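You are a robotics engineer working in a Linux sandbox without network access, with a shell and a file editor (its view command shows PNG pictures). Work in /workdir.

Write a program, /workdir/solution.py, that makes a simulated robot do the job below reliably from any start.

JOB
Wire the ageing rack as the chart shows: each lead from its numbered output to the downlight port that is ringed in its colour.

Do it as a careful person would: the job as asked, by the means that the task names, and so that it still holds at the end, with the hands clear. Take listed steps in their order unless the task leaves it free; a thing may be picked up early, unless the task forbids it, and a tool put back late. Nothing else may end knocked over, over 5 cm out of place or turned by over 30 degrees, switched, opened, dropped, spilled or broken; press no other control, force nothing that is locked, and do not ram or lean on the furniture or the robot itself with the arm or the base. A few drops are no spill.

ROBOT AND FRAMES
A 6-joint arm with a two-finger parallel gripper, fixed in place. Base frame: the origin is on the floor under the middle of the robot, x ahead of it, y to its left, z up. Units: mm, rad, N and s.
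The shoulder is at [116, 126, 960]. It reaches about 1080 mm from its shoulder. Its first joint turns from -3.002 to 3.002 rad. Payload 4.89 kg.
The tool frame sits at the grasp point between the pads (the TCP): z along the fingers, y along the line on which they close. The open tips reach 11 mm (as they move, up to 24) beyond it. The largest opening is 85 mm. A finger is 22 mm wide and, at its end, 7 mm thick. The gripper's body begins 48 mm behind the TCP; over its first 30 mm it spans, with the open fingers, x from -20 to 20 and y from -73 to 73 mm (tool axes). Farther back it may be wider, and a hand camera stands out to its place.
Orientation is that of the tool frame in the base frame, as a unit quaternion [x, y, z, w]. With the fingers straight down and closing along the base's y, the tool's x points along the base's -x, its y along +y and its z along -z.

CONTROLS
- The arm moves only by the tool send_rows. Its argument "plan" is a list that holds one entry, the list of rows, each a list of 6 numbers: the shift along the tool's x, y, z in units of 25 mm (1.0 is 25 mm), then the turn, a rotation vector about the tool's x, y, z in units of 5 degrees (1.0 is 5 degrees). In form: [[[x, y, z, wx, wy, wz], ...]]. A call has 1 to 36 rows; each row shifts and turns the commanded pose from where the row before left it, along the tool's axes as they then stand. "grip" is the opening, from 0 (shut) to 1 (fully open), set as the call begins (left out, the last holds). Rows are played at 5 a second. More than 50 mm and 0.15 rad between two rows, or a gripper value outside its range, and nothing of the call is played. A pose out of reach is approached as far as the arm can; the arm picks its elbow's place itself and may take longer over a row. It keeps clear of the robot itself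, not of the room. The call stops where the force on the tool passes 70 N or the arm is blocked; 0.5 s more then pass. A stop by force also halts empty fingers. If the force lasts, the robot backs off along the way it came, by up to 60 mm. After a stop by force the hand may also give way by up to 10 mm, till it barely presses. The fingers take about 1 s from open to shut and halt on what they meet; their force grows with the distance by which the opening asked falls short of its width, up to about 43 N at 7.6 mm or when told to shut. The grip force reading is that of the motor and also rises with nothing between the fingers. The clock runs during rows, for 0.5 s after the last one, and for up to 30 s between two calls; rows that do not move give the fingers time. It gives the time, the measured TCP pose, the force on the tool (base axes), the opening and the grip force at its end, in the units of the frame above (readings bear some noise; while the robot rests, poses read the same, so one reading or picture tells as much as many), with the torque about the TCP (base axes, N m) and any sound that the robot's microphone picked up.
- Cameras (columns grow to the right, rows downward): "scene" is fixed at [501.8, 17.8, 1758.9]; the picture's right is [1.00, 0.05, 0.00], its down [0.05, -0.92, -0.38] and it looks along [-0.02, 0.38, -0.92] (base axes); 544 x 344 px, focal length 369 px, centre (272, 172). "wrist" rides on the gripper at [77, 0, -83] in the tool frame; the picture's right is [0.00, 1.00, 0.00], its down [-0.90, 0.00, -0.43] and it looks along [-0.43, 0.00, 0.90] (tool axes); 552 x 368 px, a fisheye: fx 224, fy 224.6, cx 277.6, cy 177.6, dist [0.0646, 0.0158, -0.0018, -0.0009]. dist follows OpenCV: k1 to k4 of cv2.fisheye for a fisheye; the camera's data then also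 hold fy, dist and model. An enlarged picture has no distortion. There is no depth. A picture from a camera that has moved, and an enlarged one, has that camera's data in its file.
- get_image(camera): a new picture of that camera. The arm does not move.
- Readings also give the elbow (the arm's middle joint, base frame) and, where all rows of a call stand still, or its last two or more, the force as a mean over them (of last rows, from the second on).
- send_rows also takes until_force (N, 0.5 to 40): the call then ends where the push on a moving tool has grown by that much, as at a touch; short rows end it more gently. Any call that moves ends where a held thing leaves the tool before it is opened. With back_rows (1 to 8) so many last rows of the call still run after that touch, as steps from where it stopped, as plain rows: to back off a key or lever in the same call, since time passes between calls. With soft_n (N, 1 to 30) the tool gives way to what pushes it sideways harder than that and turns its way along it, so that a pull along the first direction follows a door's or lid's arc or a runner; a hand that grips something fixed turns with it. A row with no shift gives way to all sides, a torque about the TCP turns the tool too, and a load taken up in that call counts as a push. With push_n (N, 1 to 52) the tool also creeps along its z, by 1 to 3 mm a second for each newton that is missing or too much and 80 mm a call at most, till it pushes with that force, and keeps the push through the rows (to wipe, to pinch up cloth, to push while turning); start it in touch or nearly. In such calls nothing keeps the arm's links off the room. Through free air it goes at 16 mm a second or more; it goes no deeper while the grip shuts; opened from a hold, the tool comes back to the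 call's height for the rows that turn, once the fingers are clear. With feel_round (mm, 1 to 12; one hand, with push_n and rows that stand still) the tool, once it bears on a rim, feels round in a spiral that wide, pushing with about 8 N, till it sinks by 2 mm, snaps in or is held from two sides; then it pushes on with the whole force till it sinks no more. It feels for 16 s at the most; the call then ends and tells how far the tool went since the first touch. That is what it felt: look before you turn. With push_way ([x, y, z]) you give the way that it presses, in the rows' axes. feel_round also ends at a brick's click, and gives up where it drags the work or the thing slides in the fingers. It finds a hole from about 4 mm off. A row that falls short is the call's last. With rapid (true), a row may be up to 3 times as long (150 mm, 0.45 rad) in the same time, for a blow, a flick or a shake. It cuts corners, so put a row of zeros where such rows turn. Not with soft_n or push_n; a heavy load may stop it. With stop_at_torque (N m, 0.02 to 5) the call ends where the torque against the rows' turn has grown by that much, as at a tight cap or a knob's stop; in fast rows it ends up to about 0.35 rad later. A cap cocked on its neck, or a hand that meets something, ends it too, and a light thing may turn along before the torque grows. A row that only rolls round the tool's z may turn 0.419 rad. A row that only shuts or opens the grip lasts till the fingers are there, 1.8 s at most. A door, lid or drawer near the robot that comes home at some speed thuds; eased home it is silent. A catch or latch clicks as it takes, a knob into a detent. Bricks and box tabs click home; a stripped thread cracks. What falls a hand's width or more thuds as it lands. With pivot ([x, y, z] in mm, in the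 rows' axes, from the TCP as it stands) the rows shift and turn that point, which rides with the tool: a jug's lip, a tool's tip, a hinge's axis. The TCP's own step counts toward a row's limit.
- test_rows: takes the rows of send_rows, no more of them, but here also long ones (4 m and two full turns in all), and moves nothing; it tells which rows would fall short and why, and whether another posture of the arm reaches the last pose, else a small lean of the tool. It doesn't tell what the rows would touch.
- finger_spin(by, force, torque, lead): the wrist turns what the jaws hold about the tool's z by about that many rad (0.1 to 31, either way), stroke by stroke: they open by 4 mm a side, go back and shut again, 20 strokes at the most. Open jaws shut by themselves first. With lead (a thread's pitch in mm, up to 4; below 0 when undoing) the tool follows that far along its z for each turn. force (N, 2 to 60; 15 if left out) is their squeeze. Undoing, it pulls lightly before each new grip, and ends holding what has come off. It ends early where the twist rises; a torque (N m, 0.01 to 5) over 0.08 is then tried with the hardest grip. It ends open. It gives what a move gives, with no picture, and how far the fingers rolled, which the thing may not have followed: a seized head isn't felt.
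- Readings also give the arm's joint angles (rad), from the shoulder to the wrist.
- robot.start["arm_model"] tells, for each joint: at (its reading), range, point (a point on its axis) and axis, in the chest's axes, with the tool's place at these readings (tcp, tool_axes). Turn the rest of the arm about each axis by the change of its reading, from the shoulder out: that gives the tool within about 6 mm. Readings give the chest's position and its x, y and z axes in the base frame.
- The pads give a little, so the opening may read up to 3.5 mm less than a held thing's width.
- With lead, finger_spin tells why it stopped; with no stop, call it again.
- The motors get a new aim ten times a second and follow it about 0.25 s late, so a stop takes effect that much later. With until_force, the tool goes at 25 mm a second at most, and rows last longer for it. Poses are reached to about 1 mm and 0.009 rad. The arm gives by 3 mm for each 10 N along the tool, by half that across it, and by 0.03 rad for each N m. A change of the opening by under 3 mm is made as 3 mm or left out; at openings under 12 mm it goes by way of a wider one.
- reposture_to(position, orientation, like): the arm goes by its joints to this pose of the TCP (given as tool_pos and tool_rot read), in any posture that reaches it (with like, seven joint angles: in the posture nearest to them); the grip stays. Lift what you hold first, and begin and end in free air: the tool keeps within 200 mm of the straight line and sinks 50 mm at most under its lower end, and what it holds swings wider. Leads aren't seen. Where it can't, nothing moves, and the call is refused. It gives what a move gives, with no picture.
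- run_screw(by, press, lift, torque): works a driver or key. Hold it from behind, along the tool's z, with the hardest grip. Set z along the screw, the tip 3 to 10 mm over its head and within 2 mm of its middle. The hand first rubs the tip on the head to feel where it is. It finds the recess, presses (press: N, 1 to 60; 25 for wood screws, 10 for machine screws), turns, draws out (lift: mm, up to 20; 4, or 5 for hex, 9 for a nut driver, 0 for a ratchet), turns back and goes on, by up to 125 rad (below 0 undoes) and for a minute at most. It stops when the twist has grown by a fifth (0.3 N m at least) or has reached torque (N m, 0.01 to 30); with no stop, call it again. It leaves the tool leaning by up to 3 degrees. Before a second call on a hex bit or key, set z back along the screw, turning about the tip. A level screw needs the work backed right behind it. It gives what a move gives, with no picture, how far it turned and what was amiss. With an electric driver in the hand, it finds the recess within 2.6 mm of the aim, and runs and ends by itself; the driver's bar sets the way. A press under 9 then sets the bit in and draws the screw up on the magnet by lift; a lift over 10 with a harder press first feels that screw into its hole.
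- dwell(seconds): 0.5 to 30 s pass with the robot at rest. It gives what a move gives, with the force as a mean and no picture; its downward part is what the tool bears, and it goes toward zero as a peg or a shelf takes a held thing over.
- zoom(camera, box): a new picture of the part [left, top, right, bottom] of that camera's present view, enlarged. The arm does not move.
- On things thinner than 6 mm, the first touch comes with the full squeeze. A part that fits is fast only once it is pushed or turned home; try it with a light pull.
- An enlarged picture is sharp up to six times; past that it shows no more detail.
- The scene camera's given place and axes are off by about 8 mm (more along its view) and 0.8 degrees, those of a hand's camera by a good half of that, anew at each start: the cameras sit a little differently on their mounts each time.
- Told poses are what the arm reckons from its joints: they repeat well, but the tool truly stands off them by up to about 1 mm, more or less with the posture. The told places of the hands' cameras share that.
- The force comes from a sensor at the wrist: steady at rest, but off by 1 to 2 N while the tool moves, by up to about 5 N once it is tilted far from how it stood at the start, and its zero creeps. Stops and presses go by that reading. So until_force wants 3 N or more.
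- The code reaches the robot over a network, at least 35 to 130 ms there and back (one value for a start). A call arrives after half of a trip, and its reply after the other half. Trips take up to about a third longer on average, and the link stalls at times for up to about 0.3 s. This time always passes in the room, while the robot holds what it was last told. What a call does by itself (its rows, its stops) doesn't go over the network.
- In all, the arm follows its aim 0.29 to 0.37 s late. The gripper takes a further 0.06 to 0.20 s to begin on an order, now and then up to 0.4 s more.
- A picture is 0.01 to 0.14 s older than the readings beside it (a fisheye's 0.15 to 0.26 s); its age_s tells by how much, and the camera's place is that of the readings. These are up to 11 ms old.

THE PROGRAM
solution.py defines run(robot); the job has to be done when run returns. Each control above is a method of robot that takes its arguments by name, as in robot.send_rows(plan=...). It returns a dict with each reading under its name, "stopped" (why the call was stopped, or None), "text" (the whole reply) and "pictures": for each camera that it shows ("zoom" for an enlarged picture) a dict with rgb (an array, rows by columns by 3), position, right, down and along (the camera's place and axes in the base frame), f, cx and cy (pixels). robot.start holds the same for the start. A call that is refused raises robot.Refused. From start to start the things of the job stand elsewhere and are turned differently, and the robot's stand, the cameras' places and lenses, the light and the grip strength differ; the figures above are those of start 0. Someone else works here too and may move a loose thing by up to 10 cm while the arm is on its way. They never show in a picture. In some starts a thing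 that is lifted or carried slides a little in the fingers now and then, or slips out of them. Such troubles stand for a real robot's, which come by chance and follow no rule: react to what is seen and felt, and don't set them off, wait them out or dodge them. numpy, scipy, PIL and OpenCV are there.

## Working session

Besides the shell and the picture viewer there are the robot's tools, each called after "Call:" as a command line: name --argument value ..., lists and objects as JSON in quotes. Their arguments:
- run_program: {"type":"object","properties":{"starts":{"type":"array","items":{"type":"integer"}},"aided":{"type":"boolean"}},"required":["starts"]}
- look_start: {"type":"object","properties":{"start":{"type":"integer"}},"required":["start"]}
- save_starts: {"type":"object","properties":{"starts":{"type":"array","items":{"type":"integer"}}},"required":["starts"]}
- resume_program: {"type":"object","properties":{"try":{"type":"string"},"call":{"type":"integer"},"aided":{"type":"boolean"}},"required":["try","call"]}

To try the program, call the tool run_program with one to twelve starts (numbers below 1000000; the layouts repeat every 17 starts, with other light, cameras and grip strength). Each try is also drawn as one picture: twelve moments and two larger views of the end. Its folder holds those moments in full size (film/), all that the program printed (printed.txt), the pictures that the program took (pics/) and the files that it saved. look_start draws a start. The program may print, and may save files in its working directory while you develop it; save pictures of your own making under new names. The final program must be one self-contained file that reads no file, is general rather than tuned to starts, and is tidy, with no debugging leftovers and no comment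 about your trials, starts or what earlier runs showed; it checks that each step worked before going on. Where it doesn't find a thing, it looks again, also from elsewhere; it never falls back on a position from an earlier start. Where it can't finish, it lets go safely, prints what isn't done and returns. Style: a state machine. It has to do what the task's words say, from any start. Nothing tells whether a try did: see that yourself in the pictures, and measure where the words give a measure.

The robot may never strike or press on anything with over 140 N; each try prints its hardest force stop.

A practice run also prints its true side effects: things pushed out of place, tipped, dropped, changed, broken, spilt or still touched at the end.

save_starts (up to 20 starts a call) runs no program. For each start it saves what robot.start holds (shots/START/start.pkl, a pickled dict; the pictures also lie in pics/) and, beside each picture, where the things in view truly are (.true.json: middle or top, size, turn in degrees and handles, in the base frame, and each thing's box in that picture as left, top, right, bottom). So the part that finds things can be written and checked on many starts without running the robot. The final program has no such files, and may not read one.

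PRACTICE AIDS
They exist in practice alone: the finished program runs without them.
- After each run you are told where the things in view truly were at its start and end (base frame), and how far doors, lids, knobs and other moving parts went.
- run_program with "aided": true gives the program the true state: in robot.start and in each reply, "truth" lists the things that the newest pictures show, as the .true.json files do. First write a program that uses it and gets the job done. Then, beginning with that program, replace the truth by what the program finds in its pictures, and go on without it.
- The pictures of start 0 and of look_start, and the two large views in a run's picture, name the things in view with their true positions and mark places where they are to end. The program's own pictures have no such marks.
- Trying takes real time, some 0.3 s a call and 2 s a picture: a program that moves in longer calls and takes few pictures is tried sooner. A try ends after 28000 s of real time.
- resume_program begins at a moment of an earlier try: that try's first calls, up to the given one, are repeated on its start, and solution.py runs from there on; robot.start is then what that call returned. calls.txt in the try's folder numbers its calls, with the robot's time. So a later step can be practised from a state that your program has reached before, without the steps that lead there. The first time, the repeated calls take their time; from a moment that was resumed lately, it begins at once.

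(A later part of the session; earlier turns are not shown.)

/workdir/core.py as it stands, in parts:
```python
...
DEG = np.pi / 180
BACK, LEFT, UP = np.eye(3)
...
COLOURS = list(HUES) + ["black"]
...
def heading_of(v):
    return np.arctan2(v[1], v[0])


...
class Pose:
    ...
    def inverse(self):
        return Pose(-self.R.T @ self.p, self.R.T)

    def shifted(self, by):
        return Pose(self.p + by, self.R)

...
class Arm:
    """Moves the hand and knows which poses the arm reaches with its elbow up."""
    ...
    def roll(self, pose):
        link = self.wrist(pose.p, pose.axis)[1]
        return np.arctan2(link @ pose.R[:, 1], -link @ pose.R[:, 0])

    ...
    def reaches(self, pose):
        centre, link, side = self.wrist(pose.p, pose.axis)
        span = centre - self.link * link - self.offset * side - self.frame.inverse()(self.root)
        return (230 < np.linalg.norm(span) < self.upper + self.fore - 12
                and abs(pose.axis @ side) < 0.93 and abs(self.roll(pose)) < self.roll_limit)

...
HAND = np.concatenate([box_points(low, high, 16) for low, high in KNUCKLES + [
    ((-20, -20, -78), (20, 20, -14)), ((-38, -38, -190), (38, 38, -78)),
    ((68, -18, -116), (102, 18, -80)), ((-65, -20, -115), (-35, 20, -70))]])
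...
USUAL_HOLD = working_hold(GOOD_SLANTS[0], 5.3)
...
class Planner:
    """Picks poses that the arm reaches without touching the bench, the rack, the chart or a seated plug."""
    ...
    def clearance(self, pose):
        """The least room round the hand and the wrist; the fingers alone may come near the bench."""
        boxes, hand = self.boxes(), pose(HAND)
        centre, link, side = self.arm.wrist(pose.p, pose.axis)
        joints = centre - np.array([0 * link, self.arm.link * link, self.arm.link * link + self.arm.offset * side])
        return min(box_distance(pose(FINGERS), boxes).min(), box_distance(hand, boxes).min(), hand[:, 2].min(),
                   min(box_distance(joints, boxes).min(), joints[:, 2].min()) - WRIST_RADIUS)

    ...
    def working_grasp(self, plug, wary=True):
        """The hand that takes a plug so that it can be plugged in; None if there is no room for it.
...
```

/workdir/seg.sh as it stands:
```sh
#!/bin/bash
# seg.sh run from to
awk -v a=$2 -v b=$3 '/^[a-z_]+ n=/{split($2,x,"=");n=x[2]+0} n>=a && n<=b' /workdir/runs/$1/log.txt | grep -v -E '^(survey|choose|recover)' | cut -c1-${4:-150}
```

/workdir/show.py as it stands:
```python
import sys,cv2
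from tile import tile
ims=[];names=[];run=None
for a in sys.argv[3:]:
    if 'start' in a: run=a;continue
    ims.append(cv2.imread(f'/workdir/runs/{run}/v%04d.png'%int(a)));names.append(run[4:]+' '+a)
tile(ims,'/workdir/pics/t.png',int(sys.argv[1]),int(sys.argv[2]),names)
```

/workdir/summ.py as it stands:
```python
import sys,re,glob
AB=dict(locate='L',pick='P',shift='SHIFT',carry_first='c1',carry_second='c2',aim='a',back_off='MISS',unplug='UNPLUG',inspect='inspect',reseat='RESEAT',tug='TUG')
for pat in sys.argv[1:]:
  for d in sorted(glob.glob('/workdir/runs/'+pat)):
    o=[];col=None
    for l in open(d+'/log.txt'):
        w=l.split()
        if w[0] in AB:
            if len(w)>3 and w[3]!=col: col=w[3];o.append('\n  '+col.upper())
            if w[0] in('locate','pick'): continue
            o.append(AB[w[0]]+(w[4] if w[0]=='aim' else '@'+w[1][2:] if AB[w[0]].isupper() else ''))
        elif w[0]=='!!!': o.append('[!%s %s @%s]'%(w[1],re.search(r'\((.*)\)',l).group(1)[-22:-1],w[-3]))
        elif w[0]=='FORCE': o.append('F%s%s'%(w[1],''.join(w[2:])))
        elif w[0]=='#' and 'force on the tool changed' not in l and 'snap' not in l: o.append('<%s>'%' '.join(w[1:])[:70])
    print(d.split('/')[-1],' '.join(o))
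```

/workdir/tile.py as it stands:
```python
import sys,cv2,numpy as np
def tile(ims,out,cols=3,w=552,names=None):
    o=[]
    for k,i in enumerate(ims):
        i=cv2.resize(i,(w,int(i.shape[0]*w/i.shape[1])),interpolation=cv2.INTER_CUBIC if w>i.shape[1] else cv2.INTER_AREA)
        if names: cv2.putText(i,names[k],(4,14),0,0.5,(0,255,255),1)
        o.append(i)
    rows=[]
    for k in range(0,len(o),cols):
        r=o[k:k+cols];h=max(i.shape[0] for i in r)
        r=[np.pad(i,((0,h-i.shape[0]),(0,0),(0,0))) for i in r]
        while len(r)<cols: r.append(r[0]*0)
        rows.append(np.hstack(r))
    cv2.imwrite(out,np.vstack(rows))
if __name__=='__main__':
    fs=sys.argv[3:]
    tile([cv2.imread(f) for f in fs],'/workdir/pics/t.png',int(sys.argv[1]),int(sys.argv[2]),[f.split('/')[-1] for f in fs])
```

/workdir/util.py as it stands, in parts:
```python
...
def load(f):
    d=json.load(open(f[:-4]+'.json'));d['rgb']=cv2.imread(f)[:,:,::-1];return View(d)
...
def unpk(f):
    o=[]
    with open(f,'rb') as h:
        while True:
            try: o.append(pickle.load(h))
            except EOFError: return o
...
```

```bash
cd /workdir && python summ.py '009*' | cut -c1-900; ls runs/009_start0 | head -20; ls runs/009_start0/film
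```

```text
009_start0 
  ORANGE c1 a12 c2 a6 
  BLUE c1 a9 c2 a1 
  BLACK c1 a3 c2 a11 
  GREEN c1 a10 c2 a5 
  RED c1 a7 SHIFT@326 SHIFT@346 c2 a0 MISS@381 a0 MISS@391 a0 MISS@401 a0 MISS@411 [!back_off  plug did not go home @413] SHIFT@429 SHIFT@449 c2 a0 
  YELLOW c1 a2 SHIFT@534 SHIFT@554 c2 a8 
  PURPLE c1 a13 SHIFT@641 c2 a4 MISS@677 a4 MISS@687 a4 inspect
009_start10 
  BLUE c1 a9 c2 a1 
  BLACK c1 a11 c2 a3 
  ORANGE c1 a6 c2 a12 
  YELLOW c1 a2 c2 a8 
  PURPLE [!locate line was not made out @294] [!locate g is not where it was @304] 
  GREEN c1 a10 c2 a5 
  RED c1 a0 c2 a7 
  PURPLE SHIFT@449 [!shift room to take the plug @449] [!locate g is not where it was @459] SHIFT@471 [!shift room to take the plug @471] c1 a4 SHIFT@517 c2 a13 inspect
009_start2 
  ORANGE c1 a12 c2 a6 
  BLUE c1 a9 c2 a1 
  GREEN c1 a10 c2 a5 
  BLACK c1 a3 c2 a11 
  PURPLE SHIFT@290 [!shift ngers shut on no plug @296] SHIFT@308 [!shift ngers shut on no plug @314] 
  YELLOW c1 a8 SHIFT@360 SHIFT@380 c2 a2 
  RED c1 a0 c2 a7 
  PURPLE [!pick ngers shut on no plug @508] [!pick ngers shut on no plug @526] [!pick ngers shut on no plug @544] [!pick ngers shut on no plug @562] [!pick ngers shut on no plug @580] [!pick ngers shut on no plug @598] [!pick ngers shut on no plug @616] [!pick ngers shut on no plug @634] [!pick ngers shut on no plug @652] c1 a4 c2 a13 inspect
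009_start3 
  ORANGE c1 a6 c2 a12 
  BLUE c1 a9 c2 a1 
  BLACK c1 a3 c2 a11 
  GREEN c1 a5 SHIFT@256 c2 a10 
  RED c1 a7 SHIFT@341 c2 a0 
  YELLOW c1 a2 c2 a8 
  PURPLE c1 a13 SHIFT@493 SHIFT@513 SHIFT@533 SHIFT@553 UNPLUG@569 [!unplug  badly in the fingers @569] SHIFT@580 SHIFT@600 c2 a4 inspect
009_start5 
  ORANGE c1 a12 c2 a6 
  RED c1 a7 c2 a0 
  YELLOW c1 a2 c2 a8 
  PURPLE c1 a13 SHIFT@256 SHIFT@276 c2 a4 
  BLACK c1 a11 SHIFT@361 SHIFT@381 c2 a3 
  BLUE c1 a1 SHIFT@469 c2 a9 
  GREEN c1 a5 [!choose een plug was not seen @555] UNPLUG@562 [!unplug  badly in the fingers @562] [!choose een plug was not seen @569] UNPLUG@576 [!unplug  badly in the fingers @576] [!choose een plug was not seen @583] UNPLUG@590 [!unplug  badly in the fingers @590] [!choose een plug was not seen @597] UNPLUG@604 [!unplug  badly in the fingers @604] [!choose een plug was not seen @611] UNPLUG@618 [!unplug  badly in the fingers @618] [!choose een plug was not seen @625] UNPLUG@632 [!unplug  badly in the fingers @632] [!choose een plug was not seen @639] UNPLUG@646 [!unplug  badly in the fingers @646] inspect
009_start7 
  ORANGE c1 a12 SHIFT@58 c2 a6 
  BLUE c1 a1 c2 a9 
  BLACK c1 a3 c2 a11 
  YELLOW c1 a8 SHIFT@276 c2 a2 
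  PURPLE c1 a13 SHIFT@365 c2 a4 
  GREEN [!locate line was not made out @417] 
  RED c1 a0 SHIFT@462 SHIFT@482 c2 a7 
  GREEN SHIFT@535 [!shift room to take the plug @535] [!locate g is not where it was @547] SHIFT@559 [!shift room to take the plug @559] SHIFT@571 [!shift room to take the plug @571] c1 a5 c2 a10 inspect
calls.txt
film
film.png
log.txt
pics
printed.txt
solution.py
states.pkl
v0003.png
v0005.png
v0007.png
v0009.png
v0011.png
v0013.png
v0015.png
v0017.png
v0019.png
v0021.png
v0023.png
v0025.png
00_0s.png
01_45s.png
02_83s.png
03_140s.png
04_202s.png
05_316s.png
06_446s.png
07_657s.png
08_769s.png
09_951s.png
10_1113s.png
11_1324s.png
```

View /workdir/runs/009_start5/film.png

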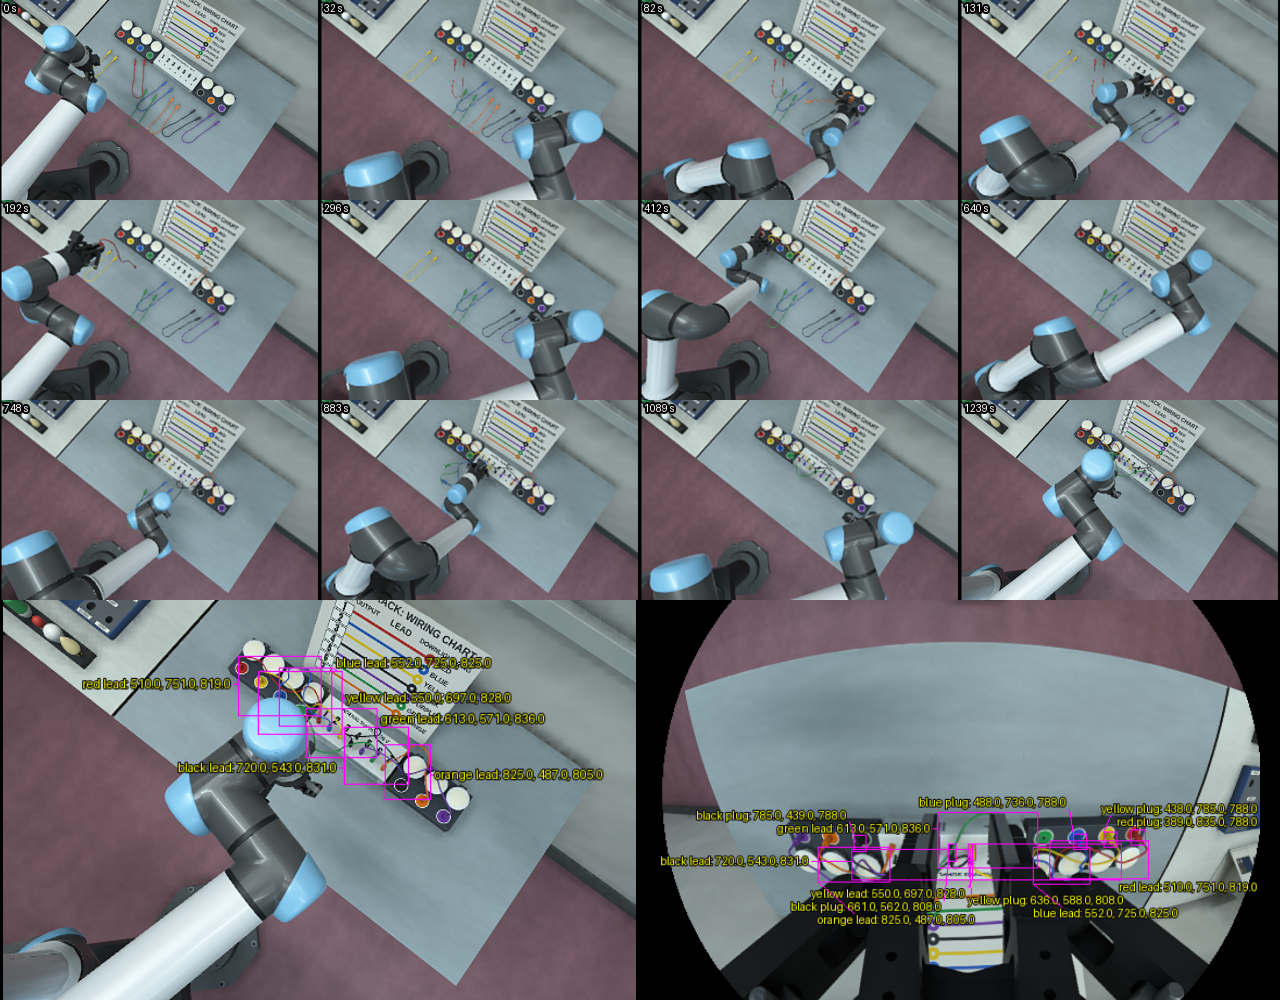

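```bash
cd /workdir && ./seg.sh 009_start5 515 565; tail -5 runs/009_start5/printed.txt; ./seg.sh 009_start5 646 700
```

```text
locate n=518 t=1008 green 
   fit [520, 522] [-107.7   54.2    6.1] h-99 p-0.8 [0.93, 0.99] moved [0.7 0.2 0.4] [-1.4  3.3 -2. ] err [ 0.5 -0.8 -0. ] 90
pick n=522 t=1014 green 
   fit [524] [-108.    54.1    6.3] h-99 p-0.9 [0.98] moved [-0.2 -0.2  0.1] [-0.1  0.1  2.7] err [ 0.7 -0.7 -0.2] 90
carry_first n=528 t=1026 green 
   fit [532] [-94.5 -71.3 137.2] h49 p-89.6 [0.87] moved [0.1 0.1 0.4] [ 0.  -0.1  0.6] err [ 0.8 -0.5 -0.4] 1
   hold [ 1.4  0.  25. ] 52.1 w 11.9
   place [-183.8  111.8    0. ] heading 180
aim n=532 t=1040 green 5
      # 534 stopped in row 9: the force on the tool changed by as much as was asked; the commanded pos []
      d 1.0 [0.8 0.6 0.6] [-12.9  -0.1] 11.9
push n=536 t=1049 green 5
      d 2.1 [0.8 1.1 5.7] [ 0.3 -0.3] 11.9
      d 4.1 [ 0.3  1.4 10.6] [ 0.5 -0.5] 11.9
      d 4.8 [-0.2  1.5 15.9] [ 0.8 -0.5] 11.9
      d 6.6 [ 0.1  1.8 20.4] [ 1.4 -0.4] 11.9
      d 12.1 [ 0.7  2.1 20.5] [ 0.6 -0.5] 11.9
      d 13.0 [-0.4  2.6 25.9] [ 0.5 -0.3] 11.9
      d 13.0 [-1.3  3.1 34.8] [ 0.5 -0.2] 11.9
      d 13.0 [-1.2  3.5 41.8] [ 0.6 -0.3] 11.9
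release n=546 t=1062 green 
!!! choose Trouble('the loose green plug was not seen') n= 555 w 84.7
unplug n=562 t=1089 green 
!!! unplug Trouble('the plug sits badly in the fingers') n= 562 w 85.0
choose: the loose green plug was not seen
unplug: the plug sits badly in the fingers
unseen {5}
Not done: the green lead is not home in its port.
filled 13 sim 1239 real 1360 cpu 80
unplug n=646 t=1209 green 
!!! unplug Trouble('the plug sits badly in the fingers') n= 646 w 85.0
inspect n=653 t=1219
   fit [655] [ -0.  385.   47.9] h-167 p-90.0 [0.61] moved [-0.  -0.   0.1] [-0.  -0.  -2.2] err [ 0.4 -0.2  0.3] 1
   fit [655] [ -0.  315.1  48.4] h-65 p-90.0 [0.56] moved [-0.  -0.1 -0.4] [-0.   0.  29.6] err [-0.4 -0.   0.8] 0
   fit [655] [ -0.  245.   47.8] h-123 p-89.9 [0.53] moved [-0.  -0.   0.2] [-0.1 -0.1  1.6] err [ 0.3 -0.3  0.2] 1
   fit [657] [  0.  108.   68.6] h-54 p-89.7 [0.51] moved [ 0.   0.  -0.6] [ -0.2   0.1 -10.4] err [ 0.3 -0.1  1. ] 1
   fit [657] [   0.  -107.9   68.4] h64 p-89.8 [0.93] moved [ 0.  -0.1 -0.4] [ 0.2  0.  26.8]
   fit [657] [ 0.  36.  68.3] h87 p-89.7 [0.95] moved [ 0.   0.  -0.3] [0.3 0.  1.1] err [0.3 0.  0.7] 1
   fit [657] [  0.1 -71.9  72.1] h-108 p-89.5 [0.97] moved [ 0.1 -0.1 -4.1] [-0.5 -0.1 14.7] err [ 0.1 -0.4  0.5] 2
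   fit [657] [ 0.  72.  68.4] h88 p-89.7 [0.93] moved [ 0.  -0.  -0.4] [  0.3   0.  -13.9] err [-0.4 -0.1  0.8] 0
   fit [657] [  0.  -35.9  68.6] h73 p-89.0 [0.93] moved [ 0.  -0.1 -0.6] [ 1.   0.2 11.3]
   fit [657] [ 0.   0.2 68.4] h-50 p-89.9 [0.74] moved [ 0.  -0.2 -0.4] [-0.1  0.1  3.6] err [-0.4  0.3  0.7] 0
   fit [659] [  -0.  -245.1   48. ] h-118 p-89.8 [0.63] moved [-0.   0.1 -0. ] [ -0.1  -0.1 -10.1]
   fit [659] [  -0.1 -315.3   47.1] h70 p-89.4 [0.67] moved [-0.1  0.3  0.9] [ 0.6  0.2 10.2]
   fit [659] [   0.  -175.1   47.2] h121 p-89.7 [0.66] moved [0.  0.1 0.8] [  0.3  -0.1 -16.3] err [ 0.4 -0.3 -0.4] 0
   fit [661] [  0.3 -71.6  71.8] h-125 p-89.5 [0.85] moved [ 0.3 -0.4 -3.8] [-0.5 -0.2 20. ] err [-0.  -0.1  0.2] 2
   fit [663] [  0.1 -72.   72.2] h81 p-89.8 [0.97] moved [ 0.1  0.  -4.2] [0.2 0.  3.6] err [ 0.2 -0.6  0.6] 2
finish n=663 t=1233
```

```bash
cd /workdir && cat > pushes.py <<'E'
import sys,re,glob
for pat in sys.argv[1:]:
  for d in sorted(glob.glob('/workdir/runs/'+pat)):
    print(d.split('/')[-1]);cur=None
    for l in open(d+'/log.txt'):
        w=l.split()
        if w[0]=='push': cur=[w[1],w[3][:3],w[4]]
        elif cur is not None:
            if w[0]=='d':
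                f=re.findall(r'\[(.*?)\]',l)[0].split()
                cur.append('%s/%.0f'%(w[1],float(f[2])))
            elif w[0]=='#': cur.append('SNAP' if 'snap' in l else '#')
            elif not l.startswith(' '): print('  ',' '.join(cur));cur=None
E
python pushes.py 009_start5 009_start0 009_start7
```

```text
009_start5
   n=39 ora 12 3.2/4 4.9/8 SNAP 8.4/8 9.9/14
   n=70 ora 6 1.8/6 5.0/7 7.5/10 SNAP 9.7/14 10.7/21
   n=104 red 7 2.4/4 4.4/9 5.7/15 SNAP 9.8/14 9.9/20
   n=137 red 0 3.5/3 5.4/7 SNAP 9.1/9 9.7/14
   n=170 yel 2 3.6/4 5.1/9 SNAP 8.4/11 9.5/15
   n=202 yel 8 2.4/3 4.2/7 6.0/12 SNAP 9.9/13 10.6/19
   n=236 pur 13 2.2/6 4.1/9 5.3/15 SNAP 10.1/13 10.9/20
   n=309 pur 4 2.3/6 4.4/9 5.3/15 SNAP 10.3/15 11.5/20
   n=343 bla 11 3.5/3 5.0/8 SNAP 9.4/10 10.0/17
   n=415 bla 3 3.3/6 4.9/10 8.3/12 SNAP 10.0/15 11.1/22
   n=450 blu 1 3.2/4 5.1/8 SNAP 9.5/9 9.8/15
   n=502 blu 9 1.8/7 4.6/9 5.7/14 SNAP 9.9/15 10.5/21
   n=536 gre 5 2.1/6 4.1/11 4.8/16 6.6/20 12.1/20 13.0/26 13.0/35 13.0/42
009_start0
   n=39 ora 12 1.5/5 4.1/9 5.3/15 SNAP 9.8/15 9.7/24
   n=72 ora 6 3.8/0 5.6/5 SNAP 9.5/6 9.9/15
   n=105 blu 9 2.8/3 4.3/8 5.6/13 SNAP 9.7/15 9.9/22
   n=138 blu 1 2.2/5 4.5/9 5.5/15 SNAP 10.1/16 10.1/22
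   n=172 bla 3 2.9/4 4.6/9 6.2/15 SNAP 10.2/15 10.3/21
   n=205 bla 11 2.4/4 4.2/8 5.2/14 SNAP 10.1/14 10.2/22
   n=239 gre 10 2.7/4 4.2/11 5.2/16 SNAP 9.5/16 9.9/23
   n=272 gre 5 2.6/4 4.1/8 5.4/14 SNAP 9.7/15 9.8/22
   n=306 red 7 2.4/4 4.0/7 5.1/13 SNAP 10.0/13 9.9/20
   n=379 red 0 0.2/10
   n=389 red 0 0.2/9
   n=399 red 0 0.7/10
   n=409 red 0 0.3/9
   n=482 red 0 3.8/3 5.5/8 SNAP 8.4/10 9.3/17
   n=514 yel 2 3.3/5 4.3/10 5.7/15 SNAP 9.9/16 9.9/23
   n=587 yel 8 2.2/4 3.7/8 4.7/14 SNAP 8.3/16 10.0/22
   n=622 pur 13 3.0/4 5.0/9 SNAP 9.2/9 9.9/15
   n=675 pur 4 0.6/7
   n=685 pur 4 0.5/9
   n=694 pur 4 2.0/6 2.0/15 1.9/22 SNAP 8.9/17 9.8/25
009_start7
   n=39 ora 12 3.1/5 4.2/10 SNAP 8.7/13 9.8/18
   n=91 ora 6 2.3/5 3.9/9 5.3/16 SNAP 9.7/15 10.5/22
   n=125 blu 1 2.6/6 4.1/11 5.2/17 SNAP 10.2/17 11.5/22
   n=157 blu 9 3.4/3 5.6/8 SNAP 9.7/9 9.8/17
   n=189 bla 3 2.8/6 4.5/10 5.9/16 SNAP 9.9/16 11.1/21
   n=222 bla 11 2.6/4 4.3/10 5.6/16 SNAP 9.8/17 10.1/23
   n=256 yel 8 1.8/8 4.2/11 5.5/17 SNAP 10.0/16 11.6/21
   n=310 yel 2 1.8/7 3.9/10 5.1/17 SNAP 10.8/15 11.9/21
   n=344 pur 13 2.5/6 4.2/11 5.1/16 6.7/21 SNAP 12.0/21 12.9/29
   n=399 pur 4 2.5/5 5.0/10 SNAP 8.8/10 9.9/16
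   n=443 red 0 2.1/8 3.7/12 5.1/17 SNAP 9.7/17 12.6/21
   n=515 red 7 2.4/5 3.7/10 5.0/16 SNAP 9.9/14 10.4/22
   n=597 gre 5 2.5/6 4.2/12 5.7/17 SNAP 9.7/17 11.8/21
   n=630 gre 10 2.0/6 4.4/9 6.8/13 8.1/19 SNAP 9.8/25 9.9/33
```

```bash
cd /workdir && ls runs/009_start5/v05[1-5]*.png | tr '\n' ' ' && python show.py 3 520 009_start5 516 532 553 657 661 663
```

```text
runs/009_start5/v0514.png runs/009_start5/v0516.png runs/009_start5/v0518.png runs/009_start5/v0520.png runs/009_start5/v0522.png runs/009_start5/v0524.png runs/009_start5/v0532.png runs/009_start5/v0551.png runs/009_start5/v0553.png runs/009_start5/v0555.png runs/009_start5/v0558.png 
```

View /workdir/pics/t.png

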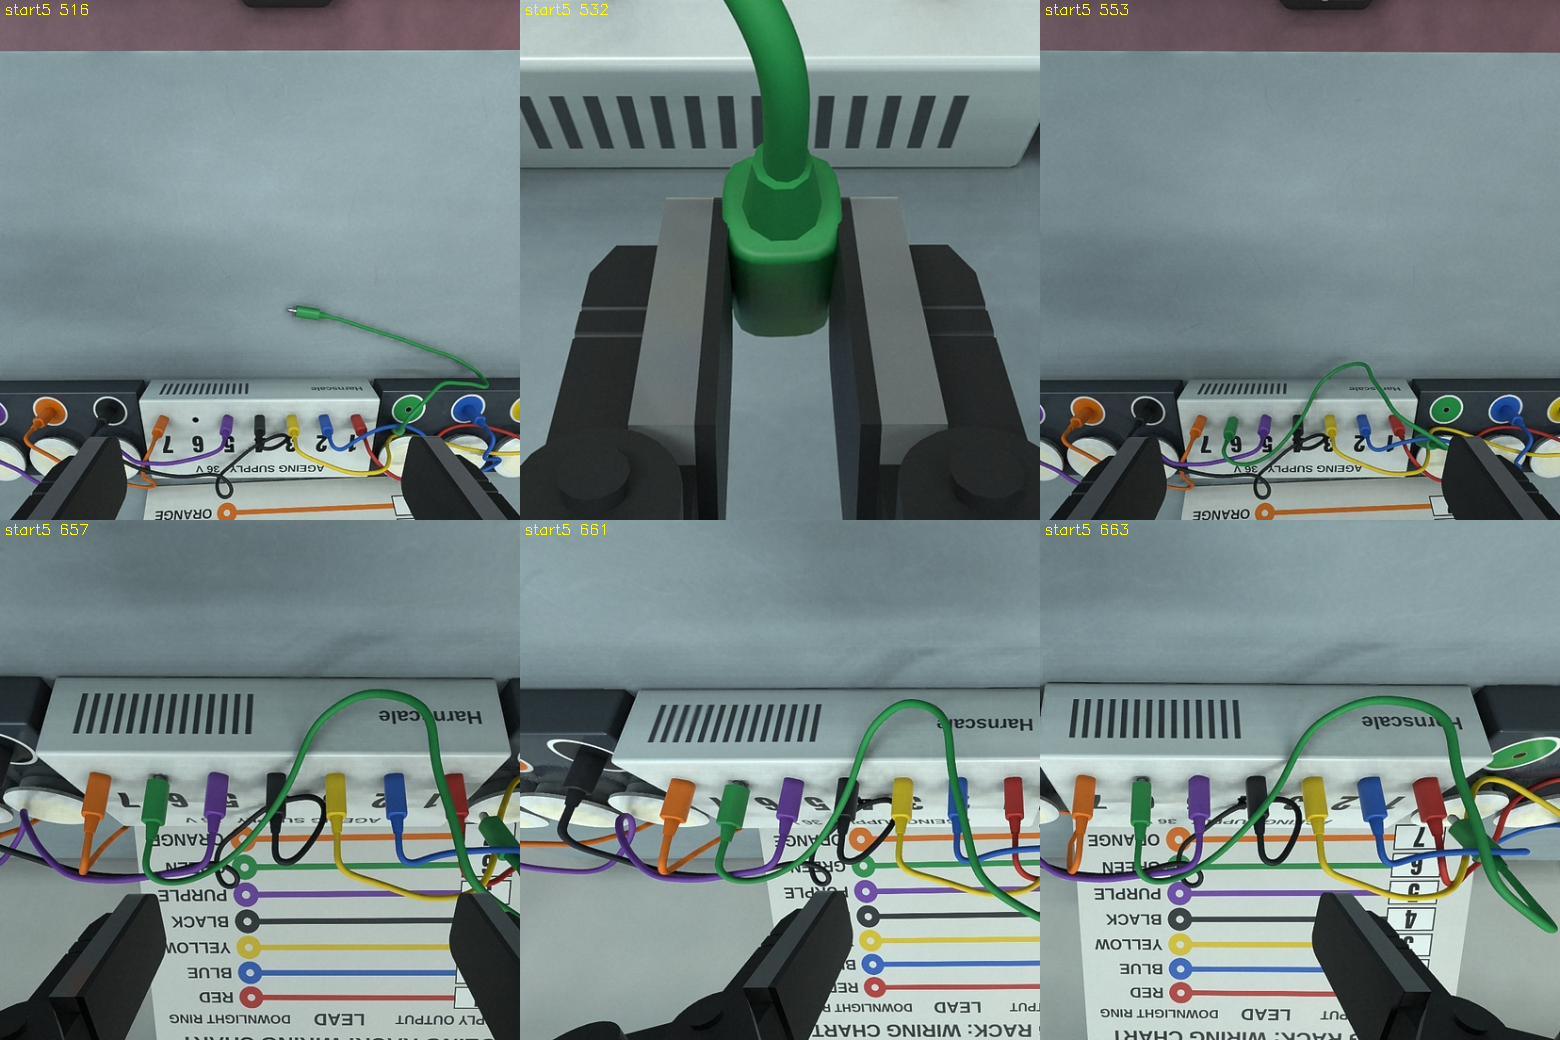

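```bash
cd /workdir && ls runs/009_start5/v04[2-9]*.png | sed 's/.*v0//;s/.png//' | tr '\n' ' ' && python show.py 3 520 009_start5 19 430 461 481 514 518 && ./seg.sh 009_start5 425 512 | grep -v '  d '
```

```text
427 429 431 433 435 437 446 461 463 465 467 469 471 481 483 485 487 489 491 497 [ WARN:0@0.013] global loadsave.cpp:275 findDecoder imread_('/workdir/runs/009_start5/v0430.png'): can't open/read file: check file path/integrity
Traceback (most recent call last):
  File "/workdir/show.py", line 7, in <module>
    tile(ims,'/workdir/pics/t.png',int(sys.argv[1]),int(sys.argv[2]),names)
    ~~~~^^^^^^^^^^^^^^^^^^^^^^^^^^^^^^^^^^^^^^^^^^^^^^^^^^^^^^^^^^^^^^^^^^^
  File "/workdir/tile.py", line 5, in tile
    i=cv2.resize(i,(w,int(i.shape[0]*w/i.shape[1])),interpolation=cv2.INTER_CUBIC if w>i.shape[1] else cv2.INTER_AREA)
                          ^^^^^^^
AttributeError: 'NoneType' object has no attribute 'shape'
```

```bash
cd /workdir && python show.py 3 500 009_start5 19 429 463 465 483 514 && ./seg.sh 009_start5 425 512 | grep -v '  d '
```

```text
locate n=431 t=838 blue 
   fit [433, 435] [-72.8  16.    5.3] h-12 p-0.4 [1.0, 0.98] moved [ 0.4 -0.   0.8] [ 0.2  2.2 -0.4] err [-0.3  0.1 -0.5] 90
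pick n=435 t=844 blue 
   fit [437] [-72.6  16.2   5.5] h-12 p-0.0 [1.0] moved [-0.2  0.2  0.1] [ 0.  -0.4 -0.1] err [-0.1 -0.1 -0.6] 90
carry_first n=441 t=855 blue 
   fit [446] [-95.9  70.4 137.9] h-18 p-89.3 [0.92] moved [-0.5  0.2  0.3] [0.  0.4 0.8] err [ 0.1 -0.9 -0.7] 1
   hold [ 0.9  0.  25.4] 51.8 w 11.9
   place [-183.8  255.8    0. ] heading 186
aim n=446 t=872 blue 1
      # 448 stopped in row 9: the force on the tool changed by as much as was asked; the commanded pos []
push n=450 t=880 blue 1
      # 453  ['heard: snap']
release n=456 t=888 blue 
locate n=465 t=904 blue 
   fit [467, 469] [-201.4  202.8    5. ] h91 p0.4 [0.99, 0.93] moved [-0.8 -0.1  0.2] [-0.  -2.1 -8.3] err [-1.8  1.  -0.6] 90
   in the way 101
shift n=469 t=912 blue 
   in the way 167
   fit [471] [-202.6  203.1    5.1] h90 p0.7 [0.93] moved [-0.2  1.2  0.3] [  0.8  -0.2 -13. ] err [-1.5 -0.6 -0.9] 90
locate n=485 t=943 blue 
   fit [487, 489] [-247.4  169.4    7.7] h154 p-6.1 [0.99, 0.97] moved [ 0.7 -0.   0.3] [-0.   4.7 -6.8] err [1.  0.1 0.7] 84
pick n=489 t=950 blue 
   fit [491] [-247.6  169.2    7.8] h154 p-6.2 [1.0] moved [-0.2  0.3  0.1] [-0.1  0.1  2.5] err [ 1.1 -0.2  0.5] 84
carry_second n=495 t=964 blue 
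   fit [497] [-129.8  244.1  292.8] h130 p-89.5 [0.85] moved [0.2 0.1 0.2] [ 0.2 -0.1 -0.6] err [ 0.7 -0.5  0.2] 2
   hold [ 0.3  0.  25.3] 52.0 w 11.9
aim n=498 t=975 blue 9
      # 500 stopped in row 9: the force on the tool changed by as much as was asked; the commanded pos []
push n=502 t=982 blue 9
      # 506  ['heard: snap']
release n=509 t=991 blue 
```

View /workdir/pics/t.png

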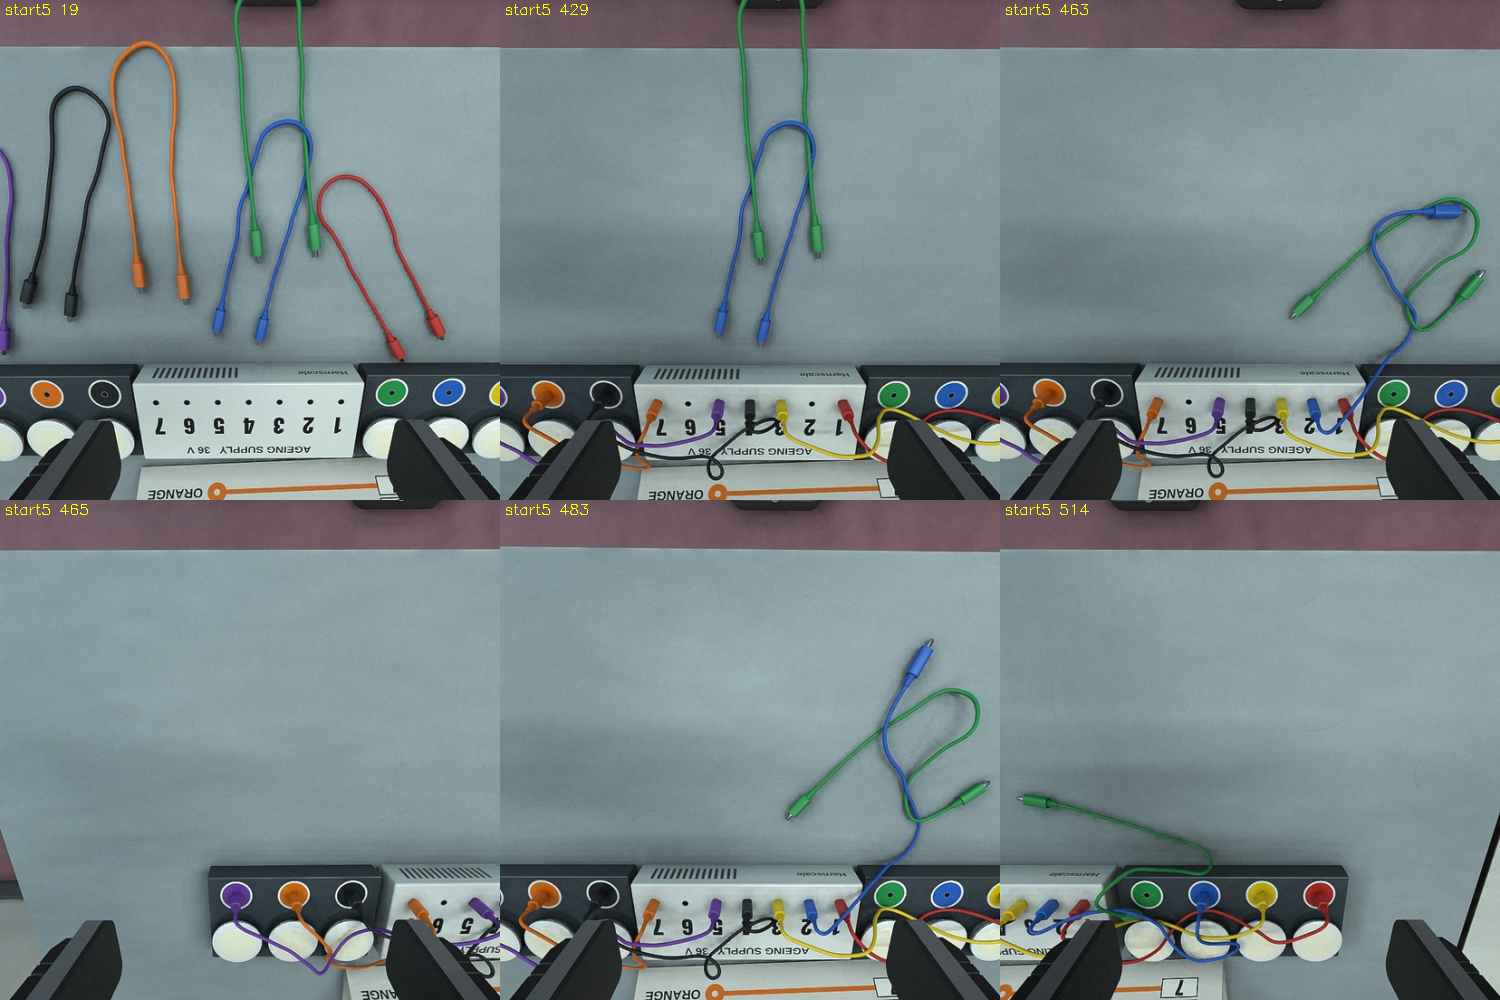

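```bash
cd /workdir && cat > t1.py <<'E'
from util import *
import sys
class R: pass
def mkarm(run):
    st=unpk(f'/workdir/runs/{run}/states.pkl')
    n=int(run.split('start')[1])
    r=R();r.start=pickle.load(open(f'/workdir/shots/{n}/start.pkl','rb'))
    a=Arm(r);a.frame=Pose(**st[-1]['frame']);return a,st
if __name__=='__main__':
  for run in sorted(glob.glob('/workdir/runs/009*')):
    run=run.split('/')[-1]
    a,st=mkarm(run)
    print(run,'root',a.frame.inverse()(a.root))
    for i,s in enumerate(st):
        if s['state'] in('shift',) or (s['state']=='pick' and len(s['filled'])%2):
            p=Pose(**s['plug']);P=Planner(a,s['filled'])
            h=p@USUAL_HOLD.inverse()
            seat=[k for k in s['wiring'][s['colour']] if k in s['filled']]
            print('  ',s['state'][:4],s['n'],COLOURS[s['colour']][:3],seat,np.round(p.p).astype(int),'h%.0f'%(heading_of(p.axis)/DEG),'wary',P.working_grasp(p) is not None,'bold',P.working_grasp(p,False) is not None,'reach',a.reaches(h),a.reaches(h.shifted(60*UP)),'roll %.2f clr %.0f low %.0f'%(a.roll(h),P.clearance(h),h(HAND)[:,2].min())) if s['state']=='shift' or st[i-4]['state']=='shift' else None
E
python t1.py; python show.py 4 400 009_start10 292 294 302 304 447 449 459 009_start7 415 417 533 535 547
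```

```text
009_start0 root [-772.84   28.02  219.01]
   shif 326 red [7] [-139  167    7] h-165 wary False bold True reach True True roll 2.98 clr 1 low 10
   shif 346 red [7] [-143  167    6] h-157 wary False bold True reach True True roll 2.99 clr -4 low 6
   pick 366 red [7] [-142  167    6] h-154 wary False bold True reach True True roll 2.97 clr -3 low 5
   shif 429 red [7] [-145  163   11] h-177 wary False bold True reach True True roll 2.96 clr 16 low 16
   shif 449 red [7] [-149  155   11] h-167 wary False bold True reach True True roll 2.92 clr 18 low 18
   pick 469 red [7] [-148  145   10] h-162 wary False bold True reach True True roll 2.85 clr 17 low 17
   shif 534 yel [2] [-96 224  11] h126 wary False bold True reach True True roll -2.29 clr 17 low 17
   shif 554 yel [2] [-145  233    6] h144 wary False bold True reach True True roll -2.57 clr -8 low 5
   pick 574 yel [2] [-148  239    6] h141 wary False bold True reach True True roll -2.62 clr -1 low 8
   shif 641 pur [13] [-115 -151    7] h133 wary False bold True reach True True roll -2.87 clr -6 low 11
   pick 661 pur [13] [-158 -140    6] h140 wary True bold True reach True True roll -2.99 clr 9 low 9
009_start10 root [-872.79  -22.05  220.03]
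   shif 449 pur [] [  24 -364    8] h21 wary False bold False reach True True roll -0.97 clr -12 low 3
   shif 471 pur [] [  26 -364    6] h21 wary False bold False reach True True roll -0.94 clr -10 low 4
   shif 517 pur [4] [-129  139    5] h126 wary False bold True reach True True roll -2.42 clr -3 low 7
   pick 537 pur [4] [-149  159    7] h131 wary True bold True reach True True roll -2.60 clr 4 low 5
009_start2 root [-822.58  -72.7   220.34]
   shif 290 pur [] [-107 -318    6] h-96 wary True bold True reach True True roll 1.32 clr 7 low 7
   shif 308 pur [] [-108 -319    6] h-96 wary True bold True reach True True roll 1.33 clr 7 low 7
   shif 360 yel [8] [-136  138    7] h-148 wary False bold True reach True True roll 2.89 clr 7 low 9
   shif 380 yel [8] [-149  122    7] h-137 wary False bold True reach True True roll 2.76 clr 7 low 7
   pick 400 yel [8] [-149  121    7] h-136 wary True bold True reach True True roll 2.73 clr 7 low 7
009_start3 root [-722.97   27.62  220.01]
   shif 256 gre [5] [-123  115   10] h137 wary False bold True reach True True roll -2.74 clr 12 low 12
   pick 276 gre [5] [-152  125    9] h141 wary True bold True reach True True roll -2.79 clr 11 low 11
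   shif 341 red [7] [-134  191    6] h-133 wary False bold True reach True True roll 2.78 clr 1 low 3
   pick 361 red [7] [-141  190    8] h-130 wary True bold True reach True True roll 2.68 clr 7 low 7
   shif 493 pur [13] [-145 -131    7] h141 wary False bold True reach True True roll -2.84 clr -5 low 4
   shif 513 pur [13] [-148 -115    6] h145 wary False bold True reach False False roll 3.11 clr -4 low 5
   shif 533 pur [13] [-149 -115    6] h152 wary False bold False reach False False roll 3.05 clr -3 low 5
   shif 553 pur [13] [-150 -116    7] h155 wary False bold False reach False False roll -3.03 clr -8 low 5
   shif 580 pur [13] [-149 -117    6] h157 wary False bold False reach True True roll -2.97 clr -12 low 2
   shif 600 pur [13] [-150 -115    6] h156 wary False bold False reach True True roll -3.01 clr -10 low 4
   pick 620 pur [13] [-149 -107    6] h146 wary False bold True reach True True roll -2.91 clr -7 low 4
009_start5 root [-822.67   27.3   219.6 ]
   shif 256 pur [13] [-108 -132    9] h128 wary False bold True reach True True roll -2.75 clr 5 low 14
   shif 276 pur [13] [-145 -122    6] h135 wary False bold True reach True True roll -2.90 clr 4 low 8
   pick 296 pur [13] [-148 -120    6] h133 wary True bold True reach True True roll -2.87 clr 8 low 8
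   shif 361 bla [11] [-143  -94    9] h170 wary False bold True reach True True roll 2.99 clr -0 low 16
   shif 381 bla [11] [-197  -59    6] h162 wary False bold False reach True True roll 2.92 clr 3 low 3
   pick 401 bla [11] [-200  -60    5] h153 wary True bold True reach False False roll 3.04 clr 3 low 3
   shif 469 blu [1] [-201  203    5] h91 wary True bold True reach True True roll -1.85 clr 3 low 3
   pick 489 blu [1] [-247  169    8] h154 wary True bold True reach True True roll -2.91 clr 8 low 8
009_start7 root [-772.93   28.42  219.59]
   shif 58 ora [12] [-137 -109    7] h148 wary False bold True reach True True roll -2.92 clr 1 low 6
   pick 78 ora [12] [-171 -105    6] h151 wary True bold True reach False False roll -3.08 clr 8 low 8
   shif 276 yel [8] [-143  248    8] h-180 wary False bold False reach False False roll -3.12 clr -3 low 10
   pick 296 yel [8] [-209  253    6] h-174 wary True bold True reach True True roll -2.99 clr 5 low 5
   shif 365 pur [13] [-145 -146    9] h144 wary False bold True reach True True roll -2.88 clr 9 low 9
   pick 385 pur [13] [-160 -139   10] h137 wary True bold True reach True True roll -2.87 clr 14 low 14
   shif 462 red [0] [-143  259    6] h-172 wary False bold False reach False False roll -3.13 clr -0 low 8
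   shif 482 red [0] [-163  281    6] h154 wary False bold True reach True True roll -2.71 clr 0 low 8
   pick 502 red [0] [-164  281    6] h151 wary False bold True reach True True roll -2.58 clr 1 low 5
   shif 535 gre [] [-51  58   6] h-38 wary True bold True reach True True roll 0.54 clr 7 low 7
   shif 559 gre [] [-52  58   7] h-38 wary True bold True reach True True roll 0.55 clr 8 low 8
   shif 571 gre [] [-40 129   7] h-51 wary False bold False reach True True roll 0.92 clr -4 low 7
```

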